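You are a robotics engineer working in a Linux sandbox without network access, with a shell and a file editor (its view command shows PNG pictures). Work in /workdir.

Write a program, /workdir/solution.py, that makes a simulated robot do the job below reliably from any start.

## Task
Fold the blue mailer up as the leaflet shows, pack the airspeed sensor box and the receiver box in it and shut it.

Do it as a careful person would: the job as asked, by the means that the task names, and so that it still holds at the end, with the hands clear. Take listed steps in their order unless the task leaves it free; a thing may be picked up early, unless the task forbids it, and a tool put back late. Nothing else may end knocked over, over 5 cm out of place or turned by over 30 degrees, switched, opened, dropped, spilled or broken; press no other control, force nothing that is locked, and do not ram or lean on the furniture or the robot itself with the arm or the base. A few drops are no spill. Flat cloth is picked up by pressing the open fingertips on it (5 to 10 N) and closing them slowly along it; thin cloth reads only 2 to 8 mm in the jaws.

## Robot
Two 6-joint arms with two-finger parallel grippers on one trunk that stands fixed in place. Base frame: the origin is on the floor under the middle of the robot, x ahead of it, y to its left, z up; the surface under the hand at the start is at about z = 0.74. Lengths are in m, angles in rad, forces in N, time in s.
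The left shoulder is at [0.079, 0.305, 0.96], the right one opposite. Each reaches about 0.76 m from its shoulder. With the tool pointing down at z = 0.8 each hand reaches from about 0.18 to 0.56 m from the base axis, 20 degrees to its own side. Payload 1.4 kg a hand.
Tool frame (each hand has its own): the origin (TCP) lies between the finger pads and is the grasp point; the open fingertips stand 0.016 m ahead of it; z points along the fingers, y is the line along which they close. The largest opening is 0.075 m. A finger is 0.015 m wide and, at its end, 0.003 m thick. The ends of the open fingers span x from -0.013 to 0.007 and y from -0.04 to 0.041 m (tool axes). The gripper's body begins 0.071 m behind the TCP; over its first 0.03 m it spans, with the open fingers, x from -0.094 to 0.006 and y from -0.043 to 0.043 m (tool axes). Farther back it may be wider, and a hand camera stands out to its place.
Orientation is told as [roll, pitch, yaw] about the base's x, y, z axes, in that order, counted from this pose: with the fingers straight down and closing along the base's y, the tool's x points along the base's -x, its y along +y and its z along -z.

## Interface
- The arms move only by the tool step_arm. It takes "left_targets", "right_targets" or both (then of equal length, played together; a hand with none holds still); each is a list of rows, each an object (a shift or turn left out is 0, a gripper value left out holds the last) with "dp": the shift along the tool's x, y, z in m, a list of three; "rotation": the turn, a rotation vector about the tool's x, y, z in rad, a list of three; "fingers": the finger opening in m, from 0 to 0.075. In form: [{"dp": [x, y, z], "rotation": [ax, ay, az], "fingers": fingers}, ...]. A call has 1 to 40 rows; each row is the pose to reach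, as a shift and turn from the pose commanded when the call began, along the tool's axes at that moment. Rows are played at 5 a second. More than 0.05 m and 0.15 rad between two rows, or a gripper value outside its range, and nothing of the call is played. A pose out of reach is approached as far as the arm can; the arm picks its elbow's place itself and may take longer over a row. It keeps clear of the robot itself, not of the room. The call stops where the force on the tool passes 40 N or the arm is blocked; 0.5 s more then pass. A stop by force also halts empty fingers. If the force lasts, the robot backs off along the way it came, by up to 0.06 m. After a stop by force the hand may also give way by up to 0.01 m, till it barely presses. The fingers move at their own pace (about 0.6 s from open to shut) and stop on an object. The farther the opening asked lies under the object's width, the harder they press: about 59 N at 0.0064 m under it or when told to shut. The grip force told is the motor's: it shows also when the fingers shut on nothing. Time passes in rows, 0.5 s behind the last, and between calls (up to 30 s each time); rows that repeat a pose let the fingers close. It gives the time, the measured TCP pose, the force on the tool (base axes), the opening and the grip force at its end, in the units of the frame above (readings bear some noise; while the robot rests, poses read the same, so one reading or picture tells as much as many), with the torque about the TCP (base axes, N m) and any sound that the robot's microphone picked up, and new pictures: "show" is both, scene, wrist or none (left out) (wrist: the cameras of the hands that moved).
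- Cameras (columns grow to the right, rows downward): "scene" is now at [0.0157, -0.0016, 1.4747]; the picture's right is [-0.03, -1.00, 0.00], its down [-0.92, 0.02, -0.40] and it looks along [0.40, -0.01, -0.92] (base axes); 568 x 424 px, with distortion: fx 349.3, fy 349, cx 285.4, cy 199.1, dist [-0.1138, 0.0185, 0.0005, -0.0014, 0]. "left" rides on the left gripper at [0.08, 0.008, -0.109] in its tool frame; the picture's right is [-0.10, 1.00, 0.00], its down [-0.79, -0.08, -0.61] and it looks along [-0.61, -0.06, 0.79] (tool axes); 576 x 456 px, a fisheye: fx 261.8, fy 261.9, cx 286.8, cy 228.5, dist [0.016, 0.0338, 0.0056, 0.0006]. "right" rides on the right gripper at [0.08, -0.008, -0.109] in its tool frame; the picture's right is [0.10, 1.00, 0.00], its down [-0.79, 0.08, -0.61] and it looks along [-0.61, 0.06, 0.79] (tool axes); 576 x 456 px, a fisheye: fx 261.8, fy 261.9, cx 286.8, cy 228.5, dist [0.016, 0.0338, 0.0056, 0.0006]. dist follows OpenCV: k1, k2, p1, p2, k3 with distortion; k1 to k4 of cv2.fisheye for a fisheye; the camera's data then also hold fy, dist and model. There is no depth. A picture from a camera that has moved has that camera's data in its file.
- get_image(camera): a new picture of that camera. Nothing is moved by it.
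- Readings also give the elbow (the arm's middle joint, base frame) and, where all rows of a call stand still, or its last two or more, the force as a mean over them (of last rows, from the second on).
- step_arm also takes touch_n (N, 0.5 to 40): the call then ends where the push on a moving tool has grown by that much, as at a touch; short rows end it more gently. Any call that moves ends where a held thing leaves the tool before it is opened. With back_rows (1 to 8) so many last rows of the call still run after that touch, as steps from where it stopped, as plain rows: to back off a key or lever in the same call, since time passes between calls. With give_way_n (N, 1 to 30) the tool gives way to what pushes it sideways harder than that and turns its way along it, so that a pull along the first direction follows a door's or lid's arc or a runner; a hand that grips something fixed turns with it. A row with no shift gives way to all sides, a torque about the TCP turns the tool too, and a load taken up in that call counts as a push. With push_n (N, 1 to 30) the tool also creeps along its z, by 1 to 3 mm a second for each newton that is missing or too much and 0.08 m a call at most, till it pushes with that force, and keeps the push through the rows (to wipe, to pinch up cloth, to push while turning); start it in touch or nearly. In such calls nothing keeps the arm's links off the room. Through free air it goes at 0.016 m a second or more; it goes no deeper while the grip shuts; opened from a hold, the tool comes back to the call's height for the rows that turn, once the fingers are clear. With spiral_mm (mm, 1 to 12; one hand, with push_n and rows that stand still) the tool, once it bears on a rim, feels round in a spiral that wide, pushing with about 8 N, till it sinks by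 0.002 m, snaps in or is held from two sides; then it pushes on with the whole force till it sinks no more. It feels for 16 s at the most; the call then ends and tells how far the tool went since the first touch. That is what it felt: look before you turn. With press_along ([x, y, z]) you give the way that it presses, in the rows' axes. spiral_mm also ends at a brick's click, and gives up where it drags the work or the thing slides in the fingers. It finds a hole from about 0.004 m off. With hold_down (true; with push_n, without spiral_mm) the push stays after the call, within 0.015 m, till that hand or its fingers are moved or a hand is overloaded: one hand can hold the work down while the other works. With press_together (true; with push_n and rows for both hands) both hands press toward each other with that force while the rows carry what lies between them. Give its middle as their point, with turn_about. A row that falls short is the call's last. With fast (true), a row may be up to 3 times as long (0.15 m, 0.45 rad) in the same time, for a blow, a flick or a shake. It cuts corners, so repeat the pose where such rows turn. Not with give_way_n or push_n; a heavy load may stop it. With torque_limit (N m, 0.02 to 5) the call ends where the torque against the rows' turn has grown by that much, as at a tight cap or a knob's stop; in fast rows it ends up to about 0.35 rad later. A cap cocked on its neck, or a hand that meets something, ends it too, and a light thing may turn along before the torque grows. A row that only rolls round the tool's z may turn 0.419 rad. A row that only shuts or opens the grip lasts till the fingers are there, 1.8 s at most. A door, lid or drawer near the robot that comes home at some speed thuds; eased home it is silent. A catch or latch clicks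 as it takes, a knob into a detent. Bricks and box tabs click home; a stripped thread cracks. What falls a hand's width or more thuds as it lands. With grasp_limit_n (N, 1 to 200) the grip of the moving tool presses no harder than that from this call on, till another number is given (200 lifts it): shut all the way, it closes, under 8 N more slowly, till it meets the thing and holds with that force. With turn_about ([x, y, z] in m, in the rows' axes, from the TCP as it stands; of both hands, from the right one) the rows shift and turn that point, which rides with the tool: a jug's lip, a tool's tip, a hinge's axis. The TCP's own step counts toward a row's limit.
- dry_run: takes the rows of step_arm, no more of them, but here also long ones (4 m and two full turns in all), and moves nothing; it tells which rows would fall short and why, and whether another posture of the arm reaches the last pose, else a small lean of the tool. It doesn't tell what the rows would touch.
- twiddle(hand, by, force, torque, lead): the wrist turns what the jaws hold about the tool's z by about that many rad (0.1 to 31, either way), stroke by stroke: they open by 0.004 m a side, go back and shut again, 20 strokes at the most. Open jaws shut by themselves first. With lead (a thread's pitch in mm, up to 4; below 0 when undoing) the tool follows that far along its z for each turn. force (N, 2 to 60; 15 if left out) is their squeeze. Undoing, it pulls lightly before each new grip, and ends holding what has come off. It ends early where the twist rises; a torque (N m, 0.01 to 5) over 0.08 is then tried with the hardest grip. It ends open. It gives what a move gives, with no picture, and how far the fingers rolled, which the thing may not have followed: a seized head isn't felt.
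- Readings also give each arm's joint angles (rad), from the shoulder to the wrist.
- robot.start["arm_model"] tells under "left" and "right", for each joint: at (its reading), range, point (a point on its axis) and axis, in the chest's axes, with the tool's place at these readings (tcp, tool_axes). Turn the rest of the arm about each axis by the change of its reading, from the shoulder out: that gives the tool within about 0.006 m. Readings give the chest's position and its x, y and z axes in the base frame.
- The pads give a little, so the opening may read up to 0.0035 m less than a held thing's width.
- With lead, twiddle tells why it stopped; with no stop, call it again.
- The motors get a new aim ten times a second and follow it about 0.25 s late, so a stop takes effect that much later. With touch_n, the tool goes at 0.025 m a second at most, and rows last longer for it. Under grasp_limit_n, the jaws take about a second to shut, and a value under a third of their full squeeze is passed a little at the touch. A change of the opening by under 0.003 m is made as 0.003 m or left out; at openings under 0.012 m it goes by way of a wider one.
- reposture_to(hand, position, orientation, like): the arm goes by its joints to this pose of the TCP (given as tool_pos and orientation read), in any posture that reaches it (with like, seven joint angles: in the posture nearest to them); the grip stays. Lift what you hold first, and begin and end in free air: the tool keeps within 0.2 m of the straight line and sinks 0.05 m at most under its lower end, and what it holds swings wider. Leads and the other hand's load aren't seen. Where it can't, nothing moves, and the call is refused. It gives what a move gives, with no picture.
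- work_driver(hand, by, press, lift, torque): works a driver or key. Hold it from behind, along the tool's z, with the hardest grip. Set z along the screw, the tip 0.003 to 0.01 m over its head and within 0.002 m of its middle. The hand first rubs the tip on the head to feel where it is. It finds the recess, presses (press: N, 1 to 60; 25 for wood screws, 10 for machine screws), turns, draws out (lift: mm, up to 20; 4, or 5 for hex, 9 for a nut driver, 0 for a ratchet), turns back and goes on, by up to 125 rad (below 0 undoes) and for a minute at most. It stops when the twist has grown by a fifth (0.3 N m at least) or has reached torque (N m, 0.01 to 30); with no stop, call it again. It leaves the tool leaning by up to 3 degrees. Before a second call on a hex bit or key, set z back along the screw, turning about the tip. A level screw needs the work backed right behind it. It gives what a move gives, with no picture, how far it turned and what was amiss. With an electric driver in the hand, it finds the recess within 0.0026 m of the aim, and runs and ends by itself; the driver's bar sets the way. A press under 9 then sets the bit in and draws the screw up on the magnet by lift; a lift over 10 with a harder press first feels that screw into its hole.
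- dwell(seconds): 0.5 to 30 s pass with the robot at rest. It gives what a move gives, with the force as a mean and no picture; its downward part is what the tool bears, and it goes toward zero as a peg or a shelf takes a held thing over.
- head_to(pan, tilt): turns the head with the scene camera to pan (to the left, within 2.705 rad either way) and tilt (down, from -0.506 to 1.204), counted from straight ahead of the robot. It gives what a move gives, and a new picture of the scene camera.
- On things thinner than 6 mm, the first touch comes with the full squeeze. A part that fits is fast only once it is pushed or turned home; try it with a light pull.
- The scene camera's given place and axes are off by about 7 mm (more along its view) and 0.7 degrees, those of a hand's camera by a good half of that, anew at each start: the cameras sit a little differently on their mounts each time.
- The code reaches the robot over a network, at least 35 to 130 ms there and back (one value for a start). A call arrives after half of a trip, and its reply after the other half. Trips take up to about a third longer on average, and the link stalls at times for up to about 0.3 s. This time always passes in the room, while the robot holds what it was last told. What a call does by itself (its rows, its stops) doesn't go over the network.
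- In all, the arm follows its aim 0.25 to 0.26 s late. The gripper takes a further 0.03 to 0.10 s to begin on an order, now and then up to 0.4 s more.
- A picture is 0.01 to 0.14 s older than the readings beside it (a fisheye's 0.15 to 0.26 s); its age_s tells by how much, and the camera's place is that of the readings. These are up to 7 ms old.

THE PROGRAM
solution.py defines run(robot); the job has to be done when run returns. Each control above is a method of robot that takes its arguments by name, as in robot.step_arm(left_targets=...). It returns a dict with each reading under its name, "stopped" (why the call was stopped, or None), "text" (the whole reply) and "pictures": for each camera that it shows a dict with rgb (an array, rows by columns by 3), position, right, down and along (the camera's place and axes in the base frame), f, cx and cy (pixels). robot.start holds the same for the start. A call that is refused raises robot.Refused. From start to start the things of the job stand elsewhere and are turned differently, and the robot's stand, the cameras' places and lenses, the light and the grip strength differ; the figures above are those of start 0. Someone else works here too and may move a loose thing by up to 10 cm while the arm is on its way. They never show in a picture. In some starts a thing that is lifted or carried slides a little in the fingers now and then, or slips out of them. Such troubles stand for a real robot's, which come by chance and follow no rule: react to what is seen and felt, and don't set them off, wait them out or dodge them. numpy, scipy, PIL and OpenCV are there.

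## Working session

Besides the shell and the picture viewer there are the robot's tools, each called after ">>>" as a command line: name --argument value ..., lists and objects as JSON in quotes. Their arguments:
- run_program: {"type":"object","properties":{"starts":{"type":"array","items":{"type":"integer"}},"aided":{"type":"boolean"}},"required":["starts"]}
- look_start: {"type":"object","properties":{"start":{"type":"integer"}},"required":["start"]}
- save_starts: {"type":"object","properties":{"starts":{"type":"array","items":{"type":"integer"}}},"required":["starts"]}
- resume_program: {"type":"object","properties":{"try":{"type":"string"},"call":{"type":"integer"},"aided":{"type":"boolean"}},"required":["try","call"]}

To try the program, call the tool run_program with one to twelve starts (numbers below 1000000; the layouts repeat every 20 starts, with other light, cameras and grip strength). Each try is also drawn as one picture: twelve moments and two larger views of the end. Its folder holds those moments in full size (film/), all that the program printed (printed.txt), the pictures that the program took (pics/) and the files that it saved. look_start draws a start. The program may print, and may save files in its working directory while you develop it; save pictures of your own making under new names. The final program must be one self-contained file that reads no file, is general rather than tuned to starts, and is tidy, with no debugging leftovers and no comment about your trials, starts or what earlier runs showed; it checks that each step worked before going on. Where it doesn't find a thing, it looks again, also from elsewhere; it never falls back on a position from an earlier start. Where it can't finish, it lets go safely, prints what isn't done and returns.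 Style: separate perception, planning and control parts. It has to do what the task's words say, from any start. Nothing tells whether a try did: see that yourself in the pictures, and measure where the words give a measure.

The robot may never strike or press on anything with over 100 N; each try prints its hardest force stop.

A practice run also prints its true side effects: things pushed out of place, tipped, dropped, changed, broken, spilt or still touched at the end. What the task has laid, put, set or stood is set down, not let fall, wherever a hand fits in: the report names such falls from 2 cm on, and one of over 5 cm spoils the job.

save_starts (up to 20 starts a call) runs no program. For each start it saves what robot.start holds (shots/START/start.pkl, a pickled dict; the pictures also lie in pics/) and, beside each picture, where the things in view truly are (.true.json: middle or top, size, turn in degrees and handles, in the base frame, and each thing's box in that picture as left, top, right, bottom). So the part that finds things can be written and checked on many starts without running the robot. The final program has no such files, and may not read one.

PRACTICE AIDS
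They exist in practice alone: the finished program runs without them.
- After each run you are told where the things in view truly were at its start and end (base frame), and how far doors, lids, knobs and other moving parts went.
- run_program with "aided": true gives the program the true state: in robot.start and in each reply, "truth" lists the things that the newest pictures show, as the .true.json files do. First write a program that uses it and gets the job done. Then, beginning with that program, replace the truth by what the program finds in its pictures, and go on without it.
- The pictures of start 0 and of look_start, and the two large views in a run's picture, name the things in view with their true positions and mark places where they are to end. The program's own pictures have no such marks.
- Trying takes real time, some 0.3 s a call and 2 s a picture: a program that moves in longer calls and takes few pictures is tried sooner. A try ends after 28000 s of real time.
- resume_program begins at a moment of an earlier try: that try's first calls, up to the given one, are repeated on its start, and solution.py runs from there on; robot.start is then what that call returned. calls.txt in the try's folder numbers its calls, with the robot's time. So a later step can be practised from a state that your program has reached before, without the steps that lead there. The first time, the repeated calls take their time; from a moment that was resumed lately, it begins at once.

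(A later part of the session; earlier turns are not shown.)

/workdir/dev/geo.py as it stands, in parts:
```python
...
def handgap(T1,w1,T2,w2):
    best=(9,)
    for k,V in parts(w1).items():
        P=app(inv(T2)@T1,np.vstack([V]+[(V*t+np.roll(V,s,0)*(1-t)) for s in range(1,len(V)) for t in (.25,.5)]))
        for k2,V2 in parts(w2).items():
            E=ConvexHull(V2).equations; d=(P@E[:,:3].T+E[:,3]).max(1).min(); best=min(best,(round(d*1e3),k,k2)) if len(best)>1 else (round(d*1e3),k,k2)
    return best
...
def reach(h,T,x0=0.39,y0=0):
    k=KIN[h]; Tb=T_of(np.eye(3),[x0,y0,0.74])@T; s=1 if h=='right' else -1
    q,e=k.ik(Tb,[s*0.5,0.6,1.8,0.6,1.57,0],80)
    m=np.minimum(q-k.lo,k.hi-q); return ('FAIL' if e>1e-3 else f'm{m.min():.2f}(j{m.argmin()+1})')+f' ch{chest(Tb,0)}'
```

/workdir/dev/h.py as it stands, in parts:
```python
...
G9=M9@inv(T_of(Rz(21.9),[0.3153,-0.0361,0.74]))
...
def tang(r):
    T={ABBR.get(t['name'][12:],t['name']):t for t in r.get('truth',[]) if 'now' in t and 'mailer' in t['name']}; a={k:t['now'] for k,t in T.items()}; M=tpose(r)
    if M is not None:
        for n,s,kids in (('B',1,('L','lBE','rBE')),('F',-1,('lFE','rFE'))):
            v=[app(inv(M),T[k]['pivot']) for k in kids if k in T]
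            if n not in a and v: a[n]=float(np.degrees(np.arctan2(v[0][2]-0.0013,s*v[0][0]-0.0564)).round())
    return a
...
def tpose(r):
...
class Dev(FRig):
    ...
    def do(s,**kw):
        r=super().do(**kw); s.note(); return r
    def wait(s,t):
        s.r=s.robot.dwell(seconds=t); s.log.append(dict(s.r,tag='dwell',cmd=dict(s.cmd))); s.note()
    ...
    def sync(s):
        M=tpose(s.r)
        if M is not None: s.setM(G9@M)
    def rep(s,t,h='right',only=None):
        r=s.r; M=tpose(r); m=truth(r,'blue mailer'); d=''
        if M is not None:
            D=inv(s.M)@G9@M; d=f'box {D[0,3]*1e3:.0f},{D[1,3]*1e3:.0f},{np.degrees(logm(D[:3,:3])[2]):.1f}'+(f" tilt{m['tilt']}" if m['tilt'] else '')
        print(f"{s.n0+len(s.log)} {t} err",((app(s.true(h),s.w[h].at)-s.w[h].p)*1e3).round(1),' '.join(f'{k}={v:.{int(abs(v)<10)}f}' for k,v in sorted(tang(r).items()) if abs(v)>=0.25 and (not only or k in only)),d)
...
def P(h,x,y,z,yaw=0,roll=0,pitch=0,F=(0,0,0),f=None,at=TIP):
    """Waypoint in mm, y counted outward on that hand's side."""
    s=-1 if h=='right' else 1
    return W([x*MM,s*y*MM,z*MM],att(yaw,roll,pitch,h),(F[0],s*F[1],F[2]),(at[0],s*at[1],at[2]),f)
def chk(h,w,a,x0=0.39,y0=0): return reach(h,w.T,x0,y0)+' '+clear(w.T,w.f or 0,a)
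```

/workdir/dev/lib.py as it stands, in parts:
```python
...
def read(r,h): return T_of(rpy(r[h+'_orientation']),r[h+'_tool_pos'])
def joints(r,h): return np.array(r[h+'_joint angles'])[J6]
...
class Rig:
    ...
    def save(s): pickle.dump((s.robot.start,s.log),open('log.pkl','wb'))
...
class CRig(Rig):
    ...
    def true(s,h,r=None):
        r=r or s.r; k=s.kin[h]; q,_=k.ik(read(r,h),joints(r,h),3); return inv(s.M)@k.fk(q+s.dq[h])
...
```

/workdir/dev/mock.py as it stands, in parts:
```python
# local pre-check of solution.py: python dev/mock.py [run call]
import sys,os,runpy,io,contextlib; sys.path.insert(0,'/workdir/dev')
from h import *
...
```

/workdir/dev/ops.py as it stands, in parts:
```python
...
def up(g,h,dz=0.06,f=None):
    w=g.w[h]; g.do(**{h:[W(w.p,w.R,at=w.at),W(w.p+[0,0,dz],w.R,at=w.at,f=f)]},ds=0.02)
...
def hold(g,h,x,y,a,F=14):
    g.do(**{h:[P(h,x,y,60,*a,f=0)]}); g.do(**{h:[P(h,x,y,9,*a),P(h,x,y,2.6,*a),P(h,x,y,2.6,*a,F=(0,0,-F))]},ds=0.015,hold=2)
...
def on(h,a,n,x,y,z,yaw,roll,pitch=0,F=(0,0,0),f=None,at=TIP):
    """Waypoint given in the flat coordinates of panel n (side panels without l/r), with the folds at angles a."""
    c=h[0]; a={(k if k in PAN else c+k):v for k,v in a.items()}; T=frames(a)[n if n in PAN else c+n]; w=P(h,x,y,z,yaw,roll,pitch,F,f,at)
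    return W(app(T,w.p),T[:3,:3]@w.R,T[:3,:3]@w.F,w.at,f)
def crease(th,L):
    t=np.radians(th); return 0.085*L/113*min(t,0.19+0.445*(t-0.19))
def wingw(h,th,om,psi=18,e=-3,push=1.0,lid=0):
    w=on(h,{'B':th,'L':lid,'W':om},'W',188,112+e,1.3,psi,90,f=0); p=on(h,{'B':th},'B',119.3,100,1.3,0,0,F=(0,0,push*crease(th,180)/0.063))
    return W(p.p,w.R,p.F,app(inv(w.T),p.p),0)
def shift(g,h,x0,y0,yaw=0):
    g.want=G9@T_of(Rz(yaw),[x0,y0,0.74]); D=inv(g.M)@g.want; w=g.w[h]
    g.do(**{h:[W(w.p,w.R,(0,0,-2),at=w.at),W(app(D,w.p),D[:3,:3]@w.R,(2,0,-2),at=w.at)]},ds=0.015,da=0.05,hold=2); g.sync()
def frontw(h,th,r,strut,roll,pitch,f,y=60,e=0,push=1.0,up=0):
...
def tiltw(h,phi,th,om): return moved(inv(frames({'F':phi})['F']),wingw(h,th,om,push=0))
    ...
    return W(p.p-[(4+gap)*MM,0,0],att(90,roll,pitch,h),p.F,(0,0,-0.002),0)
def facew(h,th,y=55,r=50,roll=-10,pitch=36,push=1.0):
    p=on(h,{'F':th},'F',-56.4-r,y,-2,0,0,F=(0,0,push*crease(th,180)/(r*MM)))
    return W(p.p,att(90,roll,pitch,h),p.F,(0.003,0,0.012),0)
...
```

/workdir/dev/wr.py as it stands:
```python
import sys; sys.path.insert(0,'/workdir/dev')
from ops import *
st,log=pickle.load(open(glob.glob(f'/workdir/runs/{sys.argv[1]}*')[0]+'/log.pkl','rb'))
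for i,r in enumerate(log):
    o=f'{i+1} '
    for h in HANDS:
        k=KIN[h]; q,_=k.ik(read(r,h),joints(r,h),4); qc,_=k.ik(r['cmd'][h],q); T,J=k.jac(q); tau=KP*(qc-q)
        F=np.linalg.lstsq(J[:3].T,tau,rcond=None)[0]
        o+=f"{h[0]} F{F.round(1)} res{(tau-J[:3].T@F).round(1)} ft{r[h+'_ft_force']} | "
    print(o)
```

>>> resume_program --try "048_start9" --call 52 --aided true

```text
start 9: the program ran to its end; ended at 177 s after 10 calls; force stops 0; side effects: spares is still touched; picture: runs/050_start9/film.png
truly, at the start (base frame, m): blue mailer middle [0.315, -0.036, 0.741], turned -68.0 degrees; airspeed sensor box middle [0.467, 0.218, 0.749], turned -48.0 degrees; blue mailer inside top [0.319, -0.035, 0.743], turned -68.0 degrees; receiver box middle [0.572, -0.236, 0.749], turned -75.0 degrees; carbon tube middle [0.367, 0.462, 0.759], turned 0.0 degrees; spruce stringer middle [0.367, 0.422, 0.758], turned 0.0 degrees; leading edge strip middle [0.367, 0.375, 0.765], turned 0.0 degrees; battery pack middle [0.357, -0.465, 0.75], turned -86.0 degrees; strip holder middle [0.367, 0.38, 0.75], turned -90.0 degrees; trailing edge strip middle [0.367, 0.312, 0.76], turned 0.0 degrees; clamp bar middle [0.337, -0.615, 0.746], turned -90.0 degrees; autopilot middle [0.462, -0.465, 0.748], turned -180.0 degrees; satellite antenna middle [0.552, -0.465, 0.773], turned -90.0 degrees; peg strip middle [0.337, -0.765, 0.749], turned -90.0 degrees; blue mailer right inner wall middle [0.387, -0.217, 0.741], turned to 0.0 degrees (shut 90.0, open 0.0); antenna holder middle [0.552, -0.465, 0.75], turned -90.0 degrees
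truly, at the end (base frame, m): blue mailer middle [0.41, -0.005, 0.741], turned -67.0 degrees; blue mailer inside top [0.414, -0.003, 0.743], turned -67.0 degrees; receiver box middle [0.577, -0.218, 0.749], turned -75.0 degrees; blue mailer left outer wall middle [0.362, 0.111, 0.742], turned to 0.0 degrees (shut 90.0, open 0.0); blue mailer left back ear middle [0.425, 0.126, 0.771], turned to -1.2 degrees (shut 90.0, open 0.0); blue mailer back wall middle [0.469, 0.02, 0.772], turned to 76.3 degrees (shut 90.0, open 0.0); blue mailer left wall top middle [0.349, 0.143, 0.742], turned to -0.1 degrees (shut 90.0, open 0.0); blue mailer left front ear middle [0.289, 0.069, 0.755], turned to 0.1 degrees (shut 90.0, open 0.0); blue mailer front wall middle [0.332, -0.037, 0.756], turned to 26.9 degrees (shut 90.0, open 0.0); blue mailer left lid wing middle [0.447, 0.124, 0.857], turned to 0.1 degrees (shut 90.0, open 0.0); blue mailer left inner wall middle [0.336, 0.174, 0.742], turned to 0.1 degrees (shut 90.0, open 0.0); blue mailer lid middle [0.487, 0.027, 0.856], turned to 0.7 degrees (shut 90.0, open 0.0); blue mailer right front ear middle [0.377, -0.143, 0.755], turned to -0.0 degrees (shut 90.0, open 0.0); blue mailer right back ear middle [0.513, -0.086, 0.771], turned to -1.2 degrees (shut 90.0, open 0.0); blue mailer right outer wall middle [0.458, -0.12, 0.742], turned to 0.0 degrees (shut 90.0, open 0.0); blue mailer tuck flap middle [0.505, 0.034, 0.937], turned to 0.0 degrees (shut 90.0, open 0.0)
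truly, parts that move: blue mailer right inner wall turns from 90 (shut) to 0 (open) degrees: 0 at the start, 0 to 0 on the way, 0 at the end; blue mailer left outer wall turns from 90 (shut) to 0 (open) degrees: 0 at the start, 0 to 0 on the way, 0 at the end; blue mailer left back ear turns from 90 (shut) to 0 (open) degrees: -1.2 at the start, -1.2 to -1.2 on the way, -1.2 at the end; blue mailer back wall turns from 90 (shut) to 0 (open) degrees: 79.3 at the start, 76.3 to 79.3 on the way, 76.3 at the end; blue mailer left wall top turns from 90 (shut) to 0 (open) degrees: -0.1 at the start, -0.1 to -0.1 on the way, -0.1 at the end; blue mailer right front ear turns from 90 (shut) to 0 (open) degrees: -0 at the start, -0 to -0 on the way, -0 at the end; blue mailer left front ear turns from 90 (shut) to 0 (open) degrees: 0.1 at the start, 0.1 to 0.1 on the way, 0.1 at the end; blue mailer front wall turns from 90 (shut) to 0 (open) degrees: 26.8 at the start, 19.4 to 49.7 on the way, 26.9 at the end
[-1.9917  0.9597 -0.2021]
53 pre err [-0.1  0.9  1.1] B=79 F=27 L=0.9 lBE=-1.2 box 0,0,0.0
54 touch err [-2.1  0.9  1.9] B=79 F=26 L=0.9 lBE=-1.2 box 1,-0,0.0
55 55 err [-5.4 -1.8 -0.4] B=79 F=45 L=0.9 lBE=-1.2 box 2,-1,0.9
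56 82 err [-17.8  -8.7  -5.5] B=78 F=50 L=0.9 lBE=-1.2 box 8,-3,4.4
57 110 err [-28.6  -8.3  -9. ] B=77 F=48 L=0.8 lBE=-1.2 box 21,-3,12.1
58 140 err [-38.1 -23.1 -20.9] B=76 F=20 L=0.7 lBE=-1.2 rBE=-1.2 box 41,2,21.7
59 hold err [-36.6 -23.8 -21.5] B=76 F=19 L=0.7 lBE=-1.2 rBE=-1.2 box 42,2,22.4
62 rest err [-1.  -1.8 -2. ] B=76 F=27 L=0.7 lBE=-1.2 rBE=-1.2 box 42,2,22.4
```

```bash
cd /workdir; python dev/wr.py 050; python - <<'E'
import cv2,glob,numpy as np
a=cv2.imread(glob.glob('/workdir/runs/050_start9/pics/*right.png')[0]); b=cv2.imread(glob.glob('/workdir/runs/050_start9/pics/*scene.png')[0])
b=cv2.resize(b[90:318,130:418],None,fx=2,fy=2,interpolation=cv2.INTER_CUBIC)
cv2.imwrite('tmp/a.png',(255*(np.hstack([a,b])/255.)**0.7).astype(np.uint8))
E
```

```text
1 l F[  0.1  -0.8 -18.6] res[ 0.1 -0.   0.1 -0.1  0.2 -0. ] ft[-1.9, 1.3, 18.8] | r F[ 0.9 -0.2 -1.5] res[-0.1  0.   0.  -0.1 -0.2 -0. ] ft[0.8, 0.3, 0.9] | 
2 l F[  0.3  -1.  -18.8] res[ 0.1 -0.   0.  -0.   0.2 -0. ] ft[-0.8, 0.8, 18.9] | r F[ 5.6  1.5 -5.2] res[-0.2  0.1 -0.2  0.3 -0.4  0.1] ft[-4.4, -0.7, 1.7] | 
3 l F[  0.2  -0.9 -18.6] res[ 0.1 -0.   0.  -0.   0.2 -0. ] ft[0.2, 0.6, 18.5] | r F[ 5.1  2.9 -3.8] res[-0.1  0.2 -0.4  0.6 -0.1  0.1] ft[-1.2, -0.2, -2.7] | 
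4 l F[ -0.3  -0.7 -17.9] res[ 0.1 -0.  -0.   0.   0.3 -0. ] ft[0.7, 0.9, 17.8] | r F[ 7.5  5.5 -6.6] res[ 0.1  0.3 -0.6  0.9  0.1  0.1] ft[-5.3, -2.3, 1.5] | 
5 l F[ -0.7  -0.5 -17. ] res[ 0.1 -0.  -0.   0.1  0.2 -0. ] ft[-0.1, 0.0, 16.6] | r F[ 9.7  3.5 -7.2] res[-0.1  0.2 -0.5  0.7 -0.2  0.1] ft[-7.5, -2.2, 4.9] | 
6 l F[ -0.4  -1.1 -17.6] res[-0.   0.  -0.1  0.2 -0.1 -0. ] ft[1.0, 0.8, 16.4] | r F[ 7.5  4.3 -4.3] res[ 0.1  0.1 -0.3  0.4  0.2  0.1] ft[-6.4, -2.6, 2.4] | 
7 l F[ -0.5  -1.1 -17.5] res[-0.   0.  -0.1  0.2 -0.1 -0. ] ft[-0.3, 0.2, 16.7] | r F[ 6.8  3.9 -3. ] res[ 0.1  0.  -0.2  0.3  0.2  0.1] ft[-5.2, -2.7, 2.8] | 
8 l F[ -0.4  -1.4 -17.7] res[-0.   0.  -0.1  0.3 -0.  -0. ] ft[-0.1, 1.3, 18.1] | r F[-1.1 -0.2  2.7] res[ 0.1  0.  -0.1  0.2  0.2  0. ] ft[1.1, 0.0, -0.9] | 
9 l F[ -0.6  -1.3 -17.5] res[-0.   0.  -0.1  0.2 -0.  -0. ] ft[0.2, 1.3, 17.9] | r F[0.3 1.2 0.2] res[ 0.1  0.1 -0.2  0.3  0.1  0.1] ft[0.3, 0.1, 0.4] | 
10 l F[ -0.4  -1.4 -17.7] res[-0.   0.  -0.1  0.3 -0.  -0. ] ft[0.4, 0.7, 17.6] | r F[ 0.8  1.2 -0.1] res[ 0.   0.2 -0.3  0.4  0.   0.1] ft[0.1, -0.5, 0.0] | 
```

View /workdir/tmp/a.png

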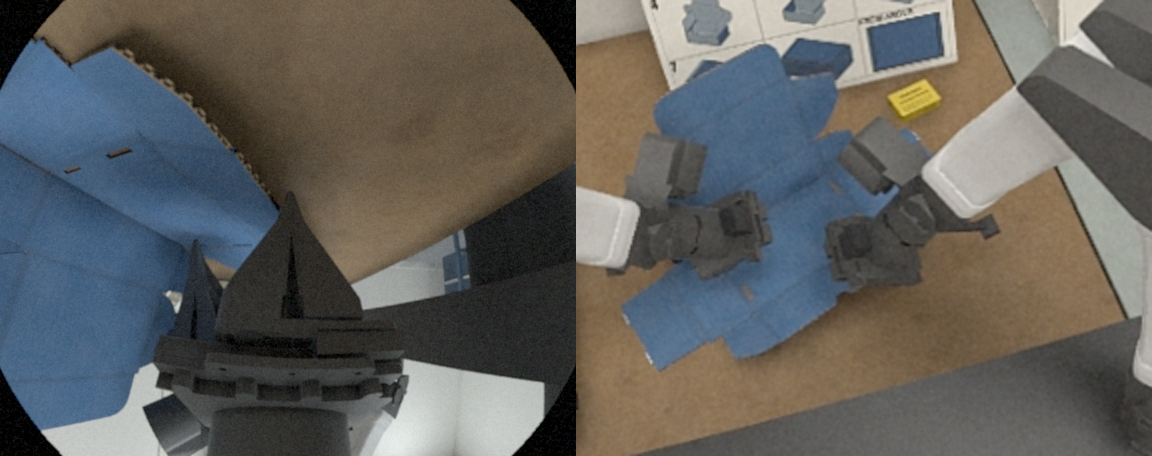

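```bash
cd /workdir; cat >> dev/ops.py <<'E'
def edgew(h,th,deep,y=55,roll=-6,pitch=32,gap=0,push=1.0):
    """Shut fingers against the front wall's edge, their end `deep` mm under it."""
    p=on(h,{'F':th},'F',-119.5,y,0,0,0,F=(0,0,push*crease(th,180)/0.063))
    return W(p.p-[(3+gap)*MM,0,deep*MM],att(90,roll,pitch,h),p.F+[push,0,0],(0.003,0,0.012),0)
E
cat > solution.py <<'E'
import sys; sys.path.insert(0,'/workdir/dev')
from ops import *
def run(robot):
    g=Dev(robot,'048',52); h='right'
    try:
        a=edgew(h,27,20,gap=12,push=0); b=W(a.p+[0,0,0.04],a.R,at=a.at,f=0)
        g.do(right=[b,a]); g.rep('pre')
        g.do(right=[edgew(h,*a) for a in ((27,20),(40,15),(55,10))]); g.rep('55')
        g.do(right=[edgew(h,*a) for a in ((68,7),(82,8))]); g.rep('82')
        g.do(right=[facew(h,95,r=53),facew(h,110,r=52)]); g.rep('110')
        g.do(right=[facew(h,125),facew(h,141,push=1.3)],show='both'); g.rep('140')
        g.wait(20); g.rep('hold')
        g.do(right=[facew(h,120,push=0.4),facew(h,95,push=0.2),facew(h,65,push=0)]); up(g,h); g.wait(5); g.rep('rest')
    finally: g.save()
E
python dev/mock.py 2>&1 | tail -5
```

```text
mock ok 9 calls 175 s
```

>>> resume_program --try "048_start9" --call 52 --aided true

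```text
start 9: the program ran to its end; ended at 177 s after 9 calls; force stops 0; side effects: spares is still touched; picture: runs/051_start9/film.png
truly, at the start (base frame, m): blue mailer middle [0.315, -0.036, 0.741], turned -68.0 degrees; airspeed sensor box middle [0.467, 0.218, 0.749], turned -48.0 degrees; blue mailer inside top [0.319, -0.035, 0.743], turned -68.0 degrees; receiver box middle [0.572, -0.236, 0.749], turned -75.0 degrees; carbon tube middle [0.367, 0.462, 0.759], turned 0.0 degrees; spruce stringer middle [0.367, 0.422, 0.758], turned 0.0 degrees; leading edge strip middle [0.367, 0.375, 0.765], turned 0.0 degrees; battery pack middle [0.357, -0.465, 0.75], turned -86.0 degrees; strip holder middle [0.367, 0.38, 0.75], turned -90.0 degrees; trailing edge strip middle [0.367, 0.312, 0.76], turned 0.0 degrees; clamp bar middle [0.337, -0.615, 0.746], turned -90.0 degrees; autopilot middle [0.462, -0.465, 0.748], turned -180.0 degrees; satellite antenna middle [0.552, -0.465, 0.773], turned -90.0 degrees; peg strip middle [0.337, -0.765, 0.749], turned -90.0 degrees; blue mailer right inner wall middle [0.387, -0.217, 0.741], turned to 0.0 degrees (shut 90.0, open 0.0); antenna holder middle [0.552, -0.465, 0.75], turned -90.0 degrees
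truly, at the end (base frame, m): blue mailer middle [0.378, -0.01, 0.741], turned -84.0 degrees; blue mailer inside top [0.382, -0.01, 0.743], turned -84.0 degrees; receiver box middle [0.577, -0.218, 0.749], turned -75.0 degrees; blue mailer left outer wall middle [0.364, 0.114, 0.742], turned to 0.0 degrees (shut 90.0, open 0.0); blue mailer left back ear middle [0.428, 0.111, 0.771], turned to -1.2 degrees (shut 90.0, open 0.0); blue mailer back wall middle [0.44, -0.003, 0.772], turned to 77.8 degrees (shut 90.0, open 0.0); blue mailer left wall top middle [0.36, 0.149, 0.742], turned to -0.1 degrees (shut 90.0, open 0.0); blue mailer left front ear middle [0.282, 0.095, 0.755], turned to 0.1 degrees (shut 90.0, open 0.0); blue mailer front wall middle [0.294, -0.019, 0.755], turned to 26.5 degrees (shut 90.0, open 0.0); blue mailer right front ear middle [0.307, -0.133, 0.755], turned to -0.0 degrees (shut 90.0, open 0.0); blue mailer left lid wing middle [0.446, 0.103, 0.857], turned to 0.1 degrees (shut 90.0, open 0.0); blue mailer left inner wall middle [0.357, 0.183, 0.742], turned to 0.1 degrees (shut 90.0, open 0.0); blue mailer lid middle [0.458, -0.001, 0.857], turned to 0.8 degrees (shut 90.0, open 0.0); blue mailer right outer wall middle [0.391, -0.134, 0.742], turned to 0.0 degrees (shut 90.0, open 0.0); blue mailer right back ear middle [0.453, -0.118, 0.771], turned to -1.2 degrees (shut 90.0, open 0.0); blue mailer right lid wing middle [0.468, -0.106, 0.857], turned to 1.8 degrees (shut 90.0, open 0.0)
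truly, parts that move: blue mailer right inner wall turns from 90 (shut) to 0 (open) degrees: 0 at the start, 0 to 0 on the way, 0 at the end; blue mailer left outer wall turns from 90 (shut) to 0 (open) degrees: 0 at the start, 0 to 0 on the way, 0 at the end; blue mailer left back ear turns from 90 (shut) to 0 (open) degrees: -1.2 at the start, -1.2 to -1.2 on the way, -1.2 at the end; blue mailer back wall turns from 90 (shut) to 0 (open) degrees: 79.3 at the start, 77.8 to 79.3 on the way, 77.8 at the end; blue mailer left wall top turns from 90 (shut) to 0 (open) degrees: -0.1 at the start, -0.1 to -0.1 on the way, -0.1 at the end; blue mailer right front ear turns from 90 (shut) to 0 (open) degrees: -0 at the start, -0 to -0 on the way, -0 at the end; blue mailer left front ear turns from 90 (shut) to 0 (open) degrees: 0.1 at the start, 0.1 to 0.1 on the way, 0.1 at the end; blue mailer front wall turns from 90 (shut) to 0 (open) degrees: 26.8 at the start, 26.5 to 46.7 on the way, 26.5 at the end
53 pre err [0.2 0.5 1.1] B=79 F=27 L=0.9 lBE=-1.2 box 0,0,0.0
54 55 err [-3.4 -2.7 -2.6] B=79 F=47 L=0.9 lBE=-1.2 box 3,-1,1.7
55 82 err [10.9  2.5  8.5] B=78 F=26 L=0.8 lBE=-1.2 box 10,-3,5.9
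56 110 err [10.8 -2.9  3.9] B=78 F=26 L=0.8 lBE=-1.2 rBE=-1.2 box 10,-3,5.9
57 140 err [ 6.2 -6.7 -4.4] B=78 F=26 lBE=-1.2 rBE=-1.2 box 10,-3,5.9
58 hold err [ 6.7 -6.7 -4.3] B=78 F=26 lBE=-1.2 rBE=-1.2 box 10,-3,5.9
61 rest err [-0.9 -3.4 -2.7] B=78 F=26 L=0.8 lBE=-1.2 rBE=-1.2 box 10,-3,5.9
```

```bash
cd /workdir; cat > solution.py <<'E'
import sys; sys.path.insert(0,'/workdir/dev')
from ops import *
def run(robot):
    g=Dev(robot,'048',52); h='right'
    try:
        a=edgew(h,27,20,gap=12,push=0); b=W(a.p+[0,0,0.04],a.R,at=a.at,f=0)
        g.do(right=[b,a]); g.rep('pre')
        for th,d in ((27,20),(35,17),(43,15),(50,14),(57,13),(64,12),(72,12),(80,12)):
            g.do(right=[edgew(h,th,d)],show='wrist' if th in (35,50,64) else 'none'); g.rep(f"{th} {(app(g.true(h),g.w[h].at)*1e3).round()} {g.r['right_ft_force']}",only='F')
    finally: g.save()
E
python dev/mock.py 2>&1 | tail -5
```

```text
mock ok 9 calls 149 s
```

>>> resume_program --try "048_start9" --call 52 --aided true

```text
start 9: the program ran to its end; ended at 150 s after 9 calls; force stops 0; side effects: spares is still touched; spares front is still touched; picture: runs/052_start9/film.png
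truly, at the start (base frame, m): blue mailer middle [0.315, -0.036, 0.741], turned -68.0 degrees; airspeed sensor box middle [0.467, 0.218, 0.749], turned -48.0 degrees; blue mailer inside top [0.319, -0.035, 0.743], turned -68.0 degrees; receiver box middle [0.572, -0.236, 0.749], turned -75.0 degrees; carbon tube middle [0.367, 0.462, 0.759], turned 0.0 degrees; spruce stringer middle [0.367, 0.422, 0.758], turned 0.0 degrees; leading edge strip middle [0.367, 0.375, 0.765], turned 0.0 degrees; battery pack middle [0.357, -0.465, 0.75], turned -86.0 degrees; strip holder middle [0.367, 0.38, 0.75], turned -90.0 degrees; trailing edge strip middle [0.367, 0.312, 0.76], turned 0.0 degrees; clamp bar middle [0.337, -0.615, 0.746], turned -90.0 degrees; autopilot middle [0.462, -0.465, 0.748], turned -180.0 degrees; satellite antenna middle [0.552, -0.465, 0.773], turned -90.0 degrees; peg strip middle [0.337, -0.765, 0.749], turned -90.0 degrees; blue mailer right inner wall middle [0.387, -0.217, 0.741], turned to 0.0 degrees (shut 90.0, open 0.0); antenna holder middle [0.552, -0.465, 0.75], turned -90.0 degrees
truly, at the end (base frame, m): blue mailer middle [0.379, -0.01, 0.741], turned -83.0 degrees; blue mailer inside top [0.383, -0.01, 0.743], turned -83.0 degrees; receiver box middle [0.577, -0.218, 0.749], turned -75.0 degrees; blue mailer front wall middle [0.304, -0.019, 0.766], turned to 52.7 degrees (shut 90.0, open 0.0); blue mailer left outer wall middle [0.364, 0.114, 0.742], turned to 0.0 degrees (shut 90.0, open 0.0); blue mailer left back ear middle [0.428, 0.111, 0.771], turned to -1.2 degrees (shut 90.0, open 0.0); blue mailer right front ear middle [0.318, -0.133, 0.765], turned to -0.0 degrees (shut 90.0, open 0.0); blue mailer back wall middle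 [0.441, -0.003, 0.772], turned to 78.1 degrees (shut 90.0, open 0.0); blue mailer left wall top middle [0.36, 0.148, 0.742], turned to -0.1 degrees (shut 90.0, open 0.0); blue mailer left front ear middle [0.291, 0.095, 0.766], turned to 0.1 degrees (shut 90.0, open 0.0); blue mailer left lid wing middle [0.446, 0.103, 0.857], turned to 0.1 degrees (shut 90.0, open 0.0); blue mailer left inner wall middle [0.356, 0.182, 0.742], turned to 0.1 degrees (shut 90.0, open 0.0); blue mailer lid middle [0.458, -0.001, 0.857], turned to 0.9 degrees (shut 90.0, open 0.0); blue mailer right outer wall middle [0.393, -0.135, 0.742], turned to 0.0 degrees (shut 90.0, open 0.0); blue mailer right wall top middle [0.397, -0.169, 0.742], turned to -0.0 degrees (shut 90.0, open 0.0); blue mailer right back ear middle [0.455, -0.117, 0.771], turned to -1.2 degrees (shut 90.0, open 0.0)
truly, parts that move: blue mailer right inner wall turns from 90 (shut) to 0 (open) degrees: 0 at the start, 0 to 0 on the way, 0 at the end; blue mailer left outer wall turns from 90 (shut) to 0 (open) degrees: 0 at the start, 0 to 0 on the way, 0 at the end; blue mailer left back ear turns from 90 (shut) to 0 (open) degrees: -1.2 at the start, -1.2 to -1.2 on the way, -1.2 at the end; blue mailer back wall turns from 90 (shut) to 0 (open) degrees: 79.3 at the start, 78.1 to 79.3 on the way, 78.1 at the end; blue mailer left wall top turns from 90 (shut) to 0 (open) degrees: -0.1 at the start, -0.1 to -0.1 on the way, -0.1 at the end; blue mailer right front ear turns from 90 (shut) to 0 (open) degrees: -0 at the start, -0 to -0 on the way, -0 at the end; blue mailer left front ear turns from 90 (shut) to 0 (open) degrees: 0.1 at the start, 0.1 to 0.1 on the way, 0.1 at the end; blue mailer front wall turns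 from 90 (shut) to 0 (open) degrees: 26.8 at the start, 26.1 to 52.7 on the way, 52.7 at the end
53 pre err [0.2 0.5 1.1] B=79 F=27 L=0.9 lBE=-1.2 box 0,0,0.0
54 27 [-119.  -54.   11.] [-3.5, -0.4, 1.3] err [-3.   1.5  1.8] F=26 box 1,-0,0.0
55 35 [-114.  -53.   20.] [-1.9, -0.1, -1.9] err [-1.9  1.6  0.3] F=36 box 1,-0,0.0
56 43 [-109.  -54.   28.] [-1.3, -0.3, -1.1] err [-2.3  0.9 -0.8] F=41 box 1,-0,0.1
57 50 [-105.  -56.   32.] [-2.2, 0.6, -1.0] err [-4.2 -1.  -2.9] F=44 box 2,-1,0.7
58 57 [-100.  -58.   37.] [-1.8, -1.1, -2.3] err [-4.7 -3.1 -3.8] F=46 box 4,-1,2.0
59 64 [-95. -59.  40.] [-2.1, -0.8, -0.6] err [-7.2 -4.2 -5.4] F=49 box 5,-2,2.6
60 72 [-91. -61.  44.] [-3.7, -1.5, 0.8] err [-10.5  -5.8  -5.4] F=51 box 6,-2,3.4
61 80 [-82. -61.  47.] [-3.8, -0.9, 1.3] err [-10.2  -6.   -4.4] F=53 box 11,-3,6.5
```

```bash
cd /workdir; python - <<'E'
import cv2,glob,numpy as np
fs=sorted(glob.glob('/workdir/runs/052_start9/pics/*right.png'))
cv2.imwrite('tmp/a.png',(255*(np.hstack([cv2.resize(cv2.imread(f)[60:290,150:380],None,fx=2,fy=2,interpolation=cv2.INTER_CUBIC) for f in fs])/255.)**0.7).astype(np.uint8))
E
```

```text
(no output)
```

View /workdir/tmp/a.png

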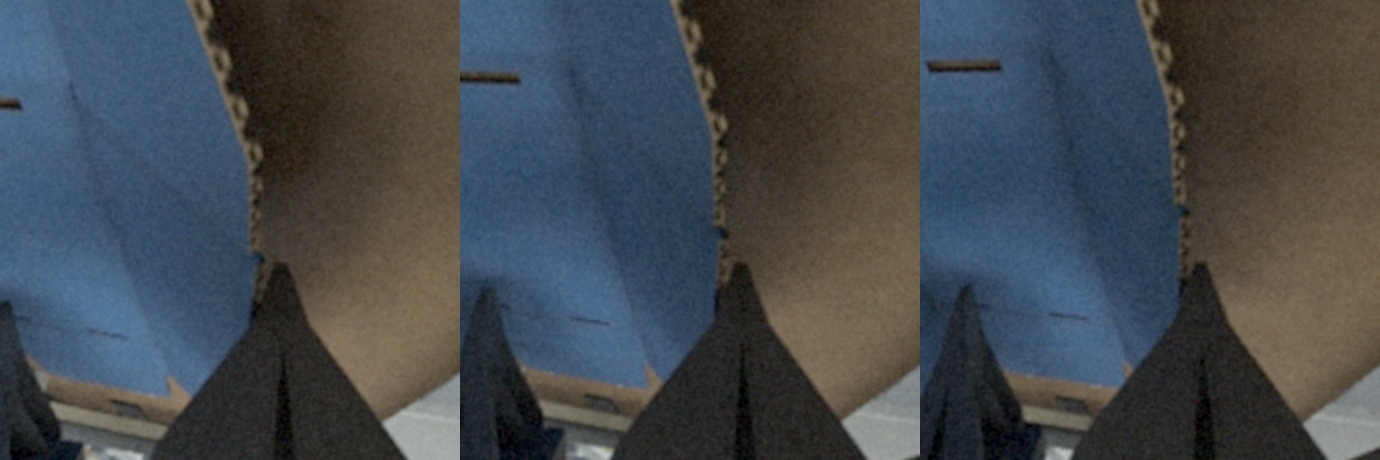

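```bash
cd /workdir; cat > /tmp/t.py <<'E'
import sys; sys.path.insert(0,'/workdir/dev')
from ops import *
for run,rng in (('048',range(0,19)),('052',range(9))):
  st,log=pickle.load(open(glob.glob(f'/workdir/runs/{run}*')[0]+'/log.pkl','rb')); S=pickle.load(open(glob.glob(f'/workdir/runs/{run}*')[0]+'/states.pkl','rb'))
  for i in rng:
    r=log[i]; h='right'; k=KIN[h]; q,_=k.ik(read(r,h),joints(r,h),4); qc,_=k.ik(r['cmd'][h],q); T,J=k.jac(q); tau=KP*(qc-q); Wr=np.linalg.solve(J.T,tau)
    M=tpose(r); a=tang(r)
    if M is None: continue
    hp=app(G9@M,[0.0564 if run=='048' else -0.0564,0,0.0013]); m=Wr[3:]+np.cross(T[:3,3]-hp,Wr[:3]); f=-np.array(r[h+'_ft_force']); m2=-np.array(r[h+'_wrist_torque'])+np.cross(T[:3,3]-hp,f)
    print(run,i,'B',a.get('B'),'F',a.get('F'),'kp',Wr[:3].round(1),'My %.2f'%m[1],'ft',f,'My %.2f'%m2[1],'tau',tau.round(2))
E
python /tmp/t.py
```

```text
048 0 B 68.7 F 0.0 kp [-0.9 -2.4  4.4] My 0.09 ft [-2.6  1.1  1.8] My -0.38 tau [ 0.13 -0.78 -0.32  0.2  -0.15 -0.11]
048 1 B 65.5 F 1.0 kp [-1.7 -1.5  4.3] My -0.19 ft [-1.3  0.2  1.3] My -0.29 tau [ 0.16 -0.85 -0.19  0.16 -0.07 -0.08]
048 2 B 65.5 F 1.0 kp [-2.4 -1.1  4.2] My -0.41 ft [-1.6  0.1  0.7] My -0.27 tau [ 0.2  -0.89 -0.07  0.14 -0.07 -0.07]
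048 3 B 61.7 F 1.3 kp [ 4.6 -0.1 -1.4] My 1.02 ft [ 0.4 -1.3 -0.5] My -0.09 tau [-0.13  0.53 -0.69 -0.31  0.24 -0.18]
048 4 B 61.7 F 1.3 kp [ 4.6 -0.1 -1.4] My 1.02 ft [ 1.4  0.1 -0.6] My -0.01 tau [-0.13  0.53 -0.69 -0.31  0.24 -0.18]
048 5 B 61.6 F 1.4 kp [ 4.2  0.1 -1.4] My 0.90 ft [ 1.6 -0.2 -0.7] My 0.03 tau [-0.1   0.5  -0.63 -0.32  0.24 -0.17]
048 6 B 55.0 F 28.0 kp [ 0.2 -3.5  4.4] My 0.54 ft [-2.9 -0.   1.5] My -0.57 tau [-0.13 -1.01 -0.64  0.32 -0.05 -0.04]
048 7 B 38.6 F 58.9 kp [-1.5 -2.7  5.9] My 0.31 ft [-1.5 -0.2  2.9] My -0.18 tau [ 0.24 -1.22 -0.9   0.26 -0.02 -0.04]
048 8 B 51.8 F 27.9 kp [ 4.4 -0.4 -0.2] My 1.53 ft [ 1.5 -1.6 -1.3] My 0.24 tau [ 0.23  0.65 -0.46  0.05 -0.01  0.07]
048 9 B 51.8 F 27.7 kp [ 5.2 -1.  -0. ] My 1.82 ft [-1.2  0.9 -0.7] My -0.28 tau [ 0.16  0.73 -0.56  0.08 -0.02  0.05]
048 10 B 62.1 F 26.9 kp [ 8.9 -3.5 -0.2] My 2.79 ft [ 1.2 -0.2 -1.5] My 0.15 tau [-0.11  0.96 -1.    0.18  0.02 -0.05]
048 11 B 61.9 F 23.0 kp [ 6.2 -2.  -0.7] My 1.91 ft [ 1.   0.2 -1.4] My 0.10 tau [-0.1   0.82 -0.64  0.07  0.03 -0.  ]
048 12 B 61.9 F 23.0 kp [ 6.2 -2.  -0.6] My 1.91 ft [ 0.5  0.4 -1.2] My 0.05 tau [-0.1   0.8  -0.65  0.07  0.03 -0.  ]
048 13 B 68.0 F 35.0 kp [ 5.7 -1.  -1.2] My 1.59 ft [-0.   0.2 -0.6] My -0.09 tau [-0.1   0.78 -0.63 -0.11 -0.05 -0.01]
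048 14 B 135.0 F 30.0 kp [ -2.   17.9 -19.7] My -3.94 ft [ 0.2  0.8 -5.4] My -0.33 tau [1.41 2.97 0.8  0.32 0.36 0.38]
048 15 B 135.0 F 29.0 kp [ 1.6  7.  -8.1] My -0.67 ft [ 0.7  0.7 -3.9] My -0.13 tau [1.18 1.74 0.25 0.71 0.33 0.36]
048 16 B 85.0 F 29.0 kp [ 1.6 -1.3 -0.7] My 0.45 ft [ 3.7 -1.4 -0. ] My 0.53 tau [-0.37  0.33 -0.09 -0.06  0.03 -0.  ]
048 17 B 79.0 F 27.0 kp [-6.1  3.2 -1.2] My -1.93 ft [ 1.4 -0.9 -0.2] My 0.19 tau [-0.36 -0.18  0.83 -0.12  0.03 -0.  ]
048 18 B 79.0 F 27.0 kp [ 0.8 -1.3 -1.1] My 0.32 ft [ 1.4 -0.6  0.1] My 0.20 tau [-0.08  0.52  0.17  0.01 -0.   -0.05]
052 0 B 79.3 F 26.8 kp [ 3.2  0.4 -1.7] My 0.59 ft [-0.7 -0.3 -0.9] My -0.10 tau [-0.4   0.47 -0.29  0.05 -0.09 -0.02]
052 1 B 79.1 F 26.1 kp [ 4.   1.2 -2.9] My 0.22 ft [ 3.5  0.4 -1.3] My 0.01 tau [-0.64  0.37 -0.78 -0.34  0.29 -0.07]
052 2 B 79.1 F 35.6 kp [1.9 0.3 0.5] My 0.09 ft [1.9 0.1 1.9] My 0.18 tau [-0.46 -0.34 -0.7  -0.3   0.32 -0.04]
052 3 B 79.1 F 41.3 kp [4.6 1.1 2.4] My 0.95 ft [1.3 0.3 1.1] My 0.10 tau [-0.58 -0.48 -1.37 -0.19  0.29 -0.13]
052 4 B 79.1 F 43.6 kp [4.8 0.2 3.2] My 1.02 ft [ 2.2 -0.6  1. ] My 0.13 tau [-0.77 -0.78 -1.53 -0.29  0.26 -0.15]
052 5 B 79.0 F 46.2 kp [2.1 0.1 2.7] My 0.18 ft [1.8 1.1 2.3] My 0.17 tau [-0.48 -1.   -1.25 -0.5   0.29 -0.12]
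052 6 B 78.9 F 48.8 kp [ 2.1 -1.1  3. ] My 0.06 ft [2.1 0.8 0.6] My 0.14 tau [-0.71 -1.25 -1.29 -0.62  0.3  -0.18]
052 7 B 78.8 F 51.4 kp [ 3.9 -0.5  0.7] My 0.23 ft [ 3.7  1.5 -0.8] My 0.15 tau [-0.96 -0.8  -1.46 -0.84  0.31 -0.19]
052 8 B 78.1 F 52.7 kp [ 5.9  1.2 -0.4] My 0.73 ft [ 3.8  0.9 -1.3] My 0.09 tau [-0.86 -0.33 -1.73 -0.84  0.33 -0.22]
```

```bash
cd /workdir; cat > /tmp/t.py <<'E'
import sys; sys.path.insert(0,'/workdir/dev')
from ops import *
hd=P('left',18,55,2.6,90,-10,35,f=0)
for x0 in (0.368,0.41):
  for roll in (-18,-25,-32):
    print(x0,roll,[reach('right',edgew('right',th,d,y=40,roll=roll,gap=g,pitch=p).T,x0) for th,d,g,p in ((27,18,12,20),(27,18,12,32),(50,15,0,32))])
for th in (90,120,141):
  for roll,pitch in ((-25,36),(-25,44),(-15,44)):
    w=facew('right',th,y=42,roll=roll,pitch=pitch); print(th,roll,pitch,handgap(w.T,0,hd.T,0),chk('right',w,{'F':th,'B':78},0.40))
E
python /tmp/t.py
```

```text
0.368 -18 ['m0.56(j3) ch0', 'm0.37(j3) ch0', 'm0.45(j3) ch12']
0.368 -25 ['m0.51(j3) ch0', 'm0.32(j3) ch0', 'm0.38(j3) ch0']
0.368 -32 ['m0.46(j3) ch0', 'm0.27(j3) ch0', 'm0.32(j3) ch0']
0.41 -18 ['m0.65(j3) ch28', 'm0.48(j3) ch25', 'm0.57(j3) ch53']
0.41 -25 ['m0.58(j3) ch13', 'm0.41(j3) ch11', 'm0.49(j3) ch38']
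0.41 -32 ['m0.52(j3) ch0', 'm0.35(j3) ch0', 'm0.41(j3) ch25']
90 -25 36 (40, 'fin-', 'body') m0.54(j3) ch70 fin-/F:2 fin+/F:4
90 -25 44 (45, 'fin+', 'body') m0.47(j3) ch70 fin-/F:1 fin+/F:4
90 -15 44 (44, 'fin-', 'body') m0.60(j3) ch94 fin-/F:-0 fin+/F:3
120 -25 36 (36, 'fin-', 'root-') m0.62(j3) ch94 fin-/F:5 fin+/F:6
120 -25 44 (43, 'fin-', 'root-') m0.55(j3) ch94 fin-/F:5 fin+/F:5
120 -15 44 (43, 'fin+', 'root-') m0.69(j3) ch118 fin-/F:4 fin+/F:5
141 -25 36 (33, 'root+', 'root-') m0.67(j3) ch107 fin-/F:7 fin+/F:8
141 -25 44 (42, 'fin+', 'root-') m0.60(j3) ch107 fin-/F:6 fin+/F:7
141 -15 44 (44, 'fin+', 'root+') m0.74(j3) ch131 fin+/F:6 fin-/F:6
```

```bash
cd /workdir; python - <<'E'
s=open('dev/ops.py').read()
s=s.replace("W(app(D,w.p),D[:3,:3]@w.R,(2,0,-2),at=w.at)]","W(app(D,w.p)+[0.016,0,-0.002],D[:3,:3]@w.R,(1,0,0),at=w.at)]")
s=s.replace("def edgew(h,th,deep,y=55,roll=-6,pitch=32","def edgew(h,th,deep,y=40,roll=-22,pitch=30").replace("p.p-[(3+gap)*MM,0,deep*MM]","p.p-[(gap+1)*MM,0,deep*MM]").replace("def facew(h,th,y=55,r=50,roll=-10,pitch=36","def facew(h,th,y=42,r=50,roll=-22,pitch=42")
open('dev/ops.py','w').write(s)
E
cat > solution.py <<'E'
import sys; sys.path.insert(0,'/workdir/dev')
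from ops import *
def run(robot):
    g=Dev(robot,'041',28); h='right'
    try:
        g.do(right=[wingw(h,75,15,push=0)]); up(g,'left',0.07)
        g.do(left=[P('left',0,60,80,90,-8,25)])
        shift(g,h,0.41,0.0); g.rep('moved')
        hold(g,'left',-84,45,(90,-14,25),F=14); g.sync()
        g.do(right=[tiltw(h,*a) for a in ((0,75,15),(15,65,14),(30,55,12),(45,45,11),(60,35,10),(78,22,8))]); g.rep('78')
        g.do(right=[tiltw(h,*a) for a in ((60,35,10),(45,45,11),(34,52,12))])
        up(g,'left',0.07)
        g.do(right=[tiltw(h,*a) for a in ((17,64,14),(0,75,15))]); g.rep('0'); g.sync()
        g.do(left=[P('left',-60,170,100,90,0,15),P('left',0,200,70,0,15,0)])
        hold(g,'left',0,185,(0,15,0)); g.sync()
        g.do(right=[wingw(h,80,13),wingw(h,100,5),wingw(h,120,-3),wingw(h,130,-5),wingw(h,141,-5,push=1.2)]); g.rep('140')
        g.wait(20)
        g.do(right=[wingw(h,120,-5,push=0.5),wingw(h,100,-5,push=0.2),wingw(h,85,-3,push=0)])
        g.do(right=[W(g.w[h].p,g.w[h].R,at=g.w[h].at,f=0.04)],hold=3)
        w=g.w[h]; g.do(right=[W(w.p-0.045*w.R[:,2],w.R,at=w.at)])
        g.do(right=[P(h,20,200,130,0,40,0),P(h,-20,180,120,60,0,15),P(h,-110,100,100,90,-10,15,f=0)]); g.rep('rest'); g.sync()
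        up(g,'left',0.08); g.do(left=[P('left',-10,190,90,90,-10,35),P('left',10,58,90,90,-10,35)]); hold(g,'left',18,55,(90,-10,35),F=22); g.rep('held'); g.sync()
        th=tang(g.r).get('F',35)
        a=edgew(h,th,18,gap=12,push=0); b=W(a.p+[0,0,0.04],a.R,at=a.at,f=0)
        g.do(right=[b,a]); g.rep('pre')
        g.do(right=[edgew(h,*a) for a in ((th,18),(45,16),(57,14))]); g.rep('57')
        g.do(right=[edgew(h,68,13),facew(h,82,r=51,pitch=36)]); g.rep('82')
        g.do(right=[facew(h,95),facew(h,110),facew(h,125),facew(h,141,push=1.3)],show='both'); g.rep('140')
        g.wait(20); g.rep('hold')
        g.do(right=[facew(h,120,push=0.4),facew(h,95,push=0.2),facew(h,65,push=0)]); up(g,h); g.wait(5); g.rep('rest')
    finally: g.save()
E
python dev/mock.py 2>&1 | tail -5
```

```text
mock ok 31 calls 172 s
```

>>> resume_program --try "041_start9" --call 28 --aided true

```text
start 9: the program ran to its end; ended at 176 s after 31 calls; force stops 0; side effects: spares is still touched; picture: runs/053_start9/film.png
truly, at the start (base frame, m): blue mailer middle [0.315, -0.036, 0.741], turned -68.0 degrees; airspeed sensor box middle [0.467, 0.218, 0.749], turned -48.0 degrees; blue mailer inside top [0.319, -0.035, 0.743], turned -68.0 degrees; receiver box middle [0.572, -0.236, 0.749], turned -75.0 degrees; carbon tube middle [0.367, 0.462, 0.759], turned 0.0 degrees; spruce stringer middle [0.367, 0.422, 0.758], turned 0.0 degrees; leading edge strip middle [0.367, 0.375, 0.765], turned 0.0 degrees; battery pack middle [0.357, -0.465, 0.75], turned -86.0 degrees; strip holder middle [0.367, 0.38, 0.75], turned -90.0 degrees; trailing edge strip middle [0.367, 0.312, 0.76], turned 0.0 degrees; clamp bar middle [0.337, -0.615, 0.746],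 turned -90.0 degrees; autopilot middle [0.462, -0.465, 0.748], turned -180.0 degrees; satellite antenna middle [0.552, -0.465, 0.773], turned -90.0 degrees; peg strip middle [0.337, -0.765, 0.749], turned -90.0 degrees; blue mailer right inner wall middle [0.387, -0.217, 0.741], turned to 0.0 degrees (shut 90.0, open 0.0); antenna holder middle [0.552, -0.465, 0.75], turned -90.0 degrees
truly, at the end (base frame, m): blue mailer middle [0.404, -0.002, 0.741], turned -89.0 degrees; airspeed sensor box middle [0.49, 0.224, 0.749], turned -59.0 degrees; blue mailer inside top [0.408, -0.002, 0.743], turned -89.0 degrees; receiver box middle [0.577, -0.218, 0.749], turned -75.0 degrees; blue mailer left outer wall middle [0.402, 0.123, 0.742], turned to 0.0 degrees (shut 90.0, open 0.0); blue mailer left back ear middle [0.466, 0.113, 0.771], turned to -1.1 degrees (shut 90.0, open 0.0); blue mailer back wall middle [0.466, -0.002, 0.773], turned to 78.5 degrees (shut 90.0, open 0.0); blue mailer left front ear middle [0.34, 0.112, 0.771], turned to -1.0 degrees (shut 90.0, open 0.0); blue mailer front wall middle [0.342, -0.003, 0.772], turned to 80.0 degrees (shut 90.0, open 0.0); blue mailer left wall top middle [0.402, 0.157, 0.742], turned to -0.1 degrees (shut 90.0, open 0.0); blue mailer right front ear middle [0.343, -0.118, 0.771], turned to -1.0 degrees (shut 90.0, open 0.0); blue mailer left lid wing middle [0.482, 0.103, 0.858], turned to 0.1 degrees (shut 90.0, open 0.0); blue mailer lid middle [0.483, -0.002, 0.857], turned to 0.6 degrees (shut 90.0, open 0.0); blue mailer left inner wall middle [0.402, 0.192, 0.742], turned to 0.1 degrees (shut 90.0, open 0.0); blue mailer right outer wall middle [0.405, -0.127, 0.742], turned to 0.0 degrees (shut 90.0,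 open 0.0); blue mailer right lid wing middle [0.483, -0.107, 0.858], turned to 2.1 degrees (shut 90.0, open 0.0)
truly, parts that move: blue mailer right inner wall turns from 90 (shut) to 0 (open) degrees: 0 at the start, 0 to 0 on the way, -0 at the end; blue mailer right lid wing turns from 90 (shut) to 0 (open) degrees: 15.9 at the start, -4.6 to 15.9 on the way, 2.1 at the end; blue mailer left outer wall turns from 90 (shut) to 0 (open) degrees: 0.2 at the start, -4.5 to 2.2 on the way, 0 at the end; blue mailer left back ear turns from 90 (shut) to 0 (open) degrees: 0.1 at the start, -3.5 to 0.1 on the way, -1.1 at the end; blue mailer back wall turns from 90 (shut) to 0 (open) degrees: 68.7 at the start, 30.1 to 79.2 on the way, 78.5 at the end; blue mailer left wall top turns from 90 (shut) to 0 (open) degrees: -0 at the start, -0.1 to 2 on the way, -0.1 at the end; blue mailer left front ear turns from 90 (shut) to 0 (open) degrees: 0.2 at the start, -1 to 0.4 on the way, -1 at the end; blue mailer right back ear turns from 90 (shut) to 0 (open) degrees: 0.1 at the start, -3.5 to 0.1 on the way, -1.1 at the end
32 moved err [-2.4 -0.7  0.4] B=60 F=2.1 L=11 lFE=0.3 rW=16 box 0,-0,-0.0 tilt2
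35 78 err [ 1.1 -1.9 -6.3] B=30 F=72 L=-2.6 lO=2.2 rW=7.0 box -42,-2,-1.5 tilt72
38 0 err [-0.1 -1.4  2.6] B=61 F=34 L=9.3 lFE=0.4 lO=0.7 rO=1.0 rW=15 box -8,-0,-0.7 tilt4
42 140 err [-6.2  1.5  2.2] B=135 F=36 lBE=-1.3 lFE=0.4 lI=0.6 lO=-1.7 lP=0.6 rBE=-1.9 rO=0.5 rW=-4.6 box -2,1,0.0
47 rest err [-3.  -0.4 -1.6] B=79 F=34 lBE=-1.1 lFE=0.4 box -1,1,0.1
51 held err [-3.2 -0.5 -1.7] B=79 F=34 L=0.7 lBE=-1.1 lFE=0.4 box 0,0,0.1
52 pre err [-0.4  0.   1.8] B=79 F=34 L=0.7 lBE=-1.1 lFE=0.4 box 0,0,0.0
53 57 err [-0.7  2.8  0. ] B=79 F=56 L=0.7 lBE=-1.1 lFE=0.4 box 0,0,0.2
54 82 err [-5.8  2.9 -3.1] B=79 F=75 L=0.7 lBE=-1.1 lFE=0.4 box 2,-1,1.2
55 140 err [-12.6   0.4  -3.6] B=78 F=133 L=0.7 lBE=-1.1 rBE=-1.1 box 3,-1,1.8
56 hold err [-10.1  -1.1  -3.8] B=78 F=135 L=0.7 lBE=-1.1 lFE=-0.9 rBE=-1.1 rFE=-0.9 box 3,-1,1.9
59 rest err [-1.3 -3.1 -3.1] B=78 F=80 L=0.6 lBE=-1.1 lFE=-1.0 rFE=-1.0 rW=2.1 box 3,-1,1.9
```

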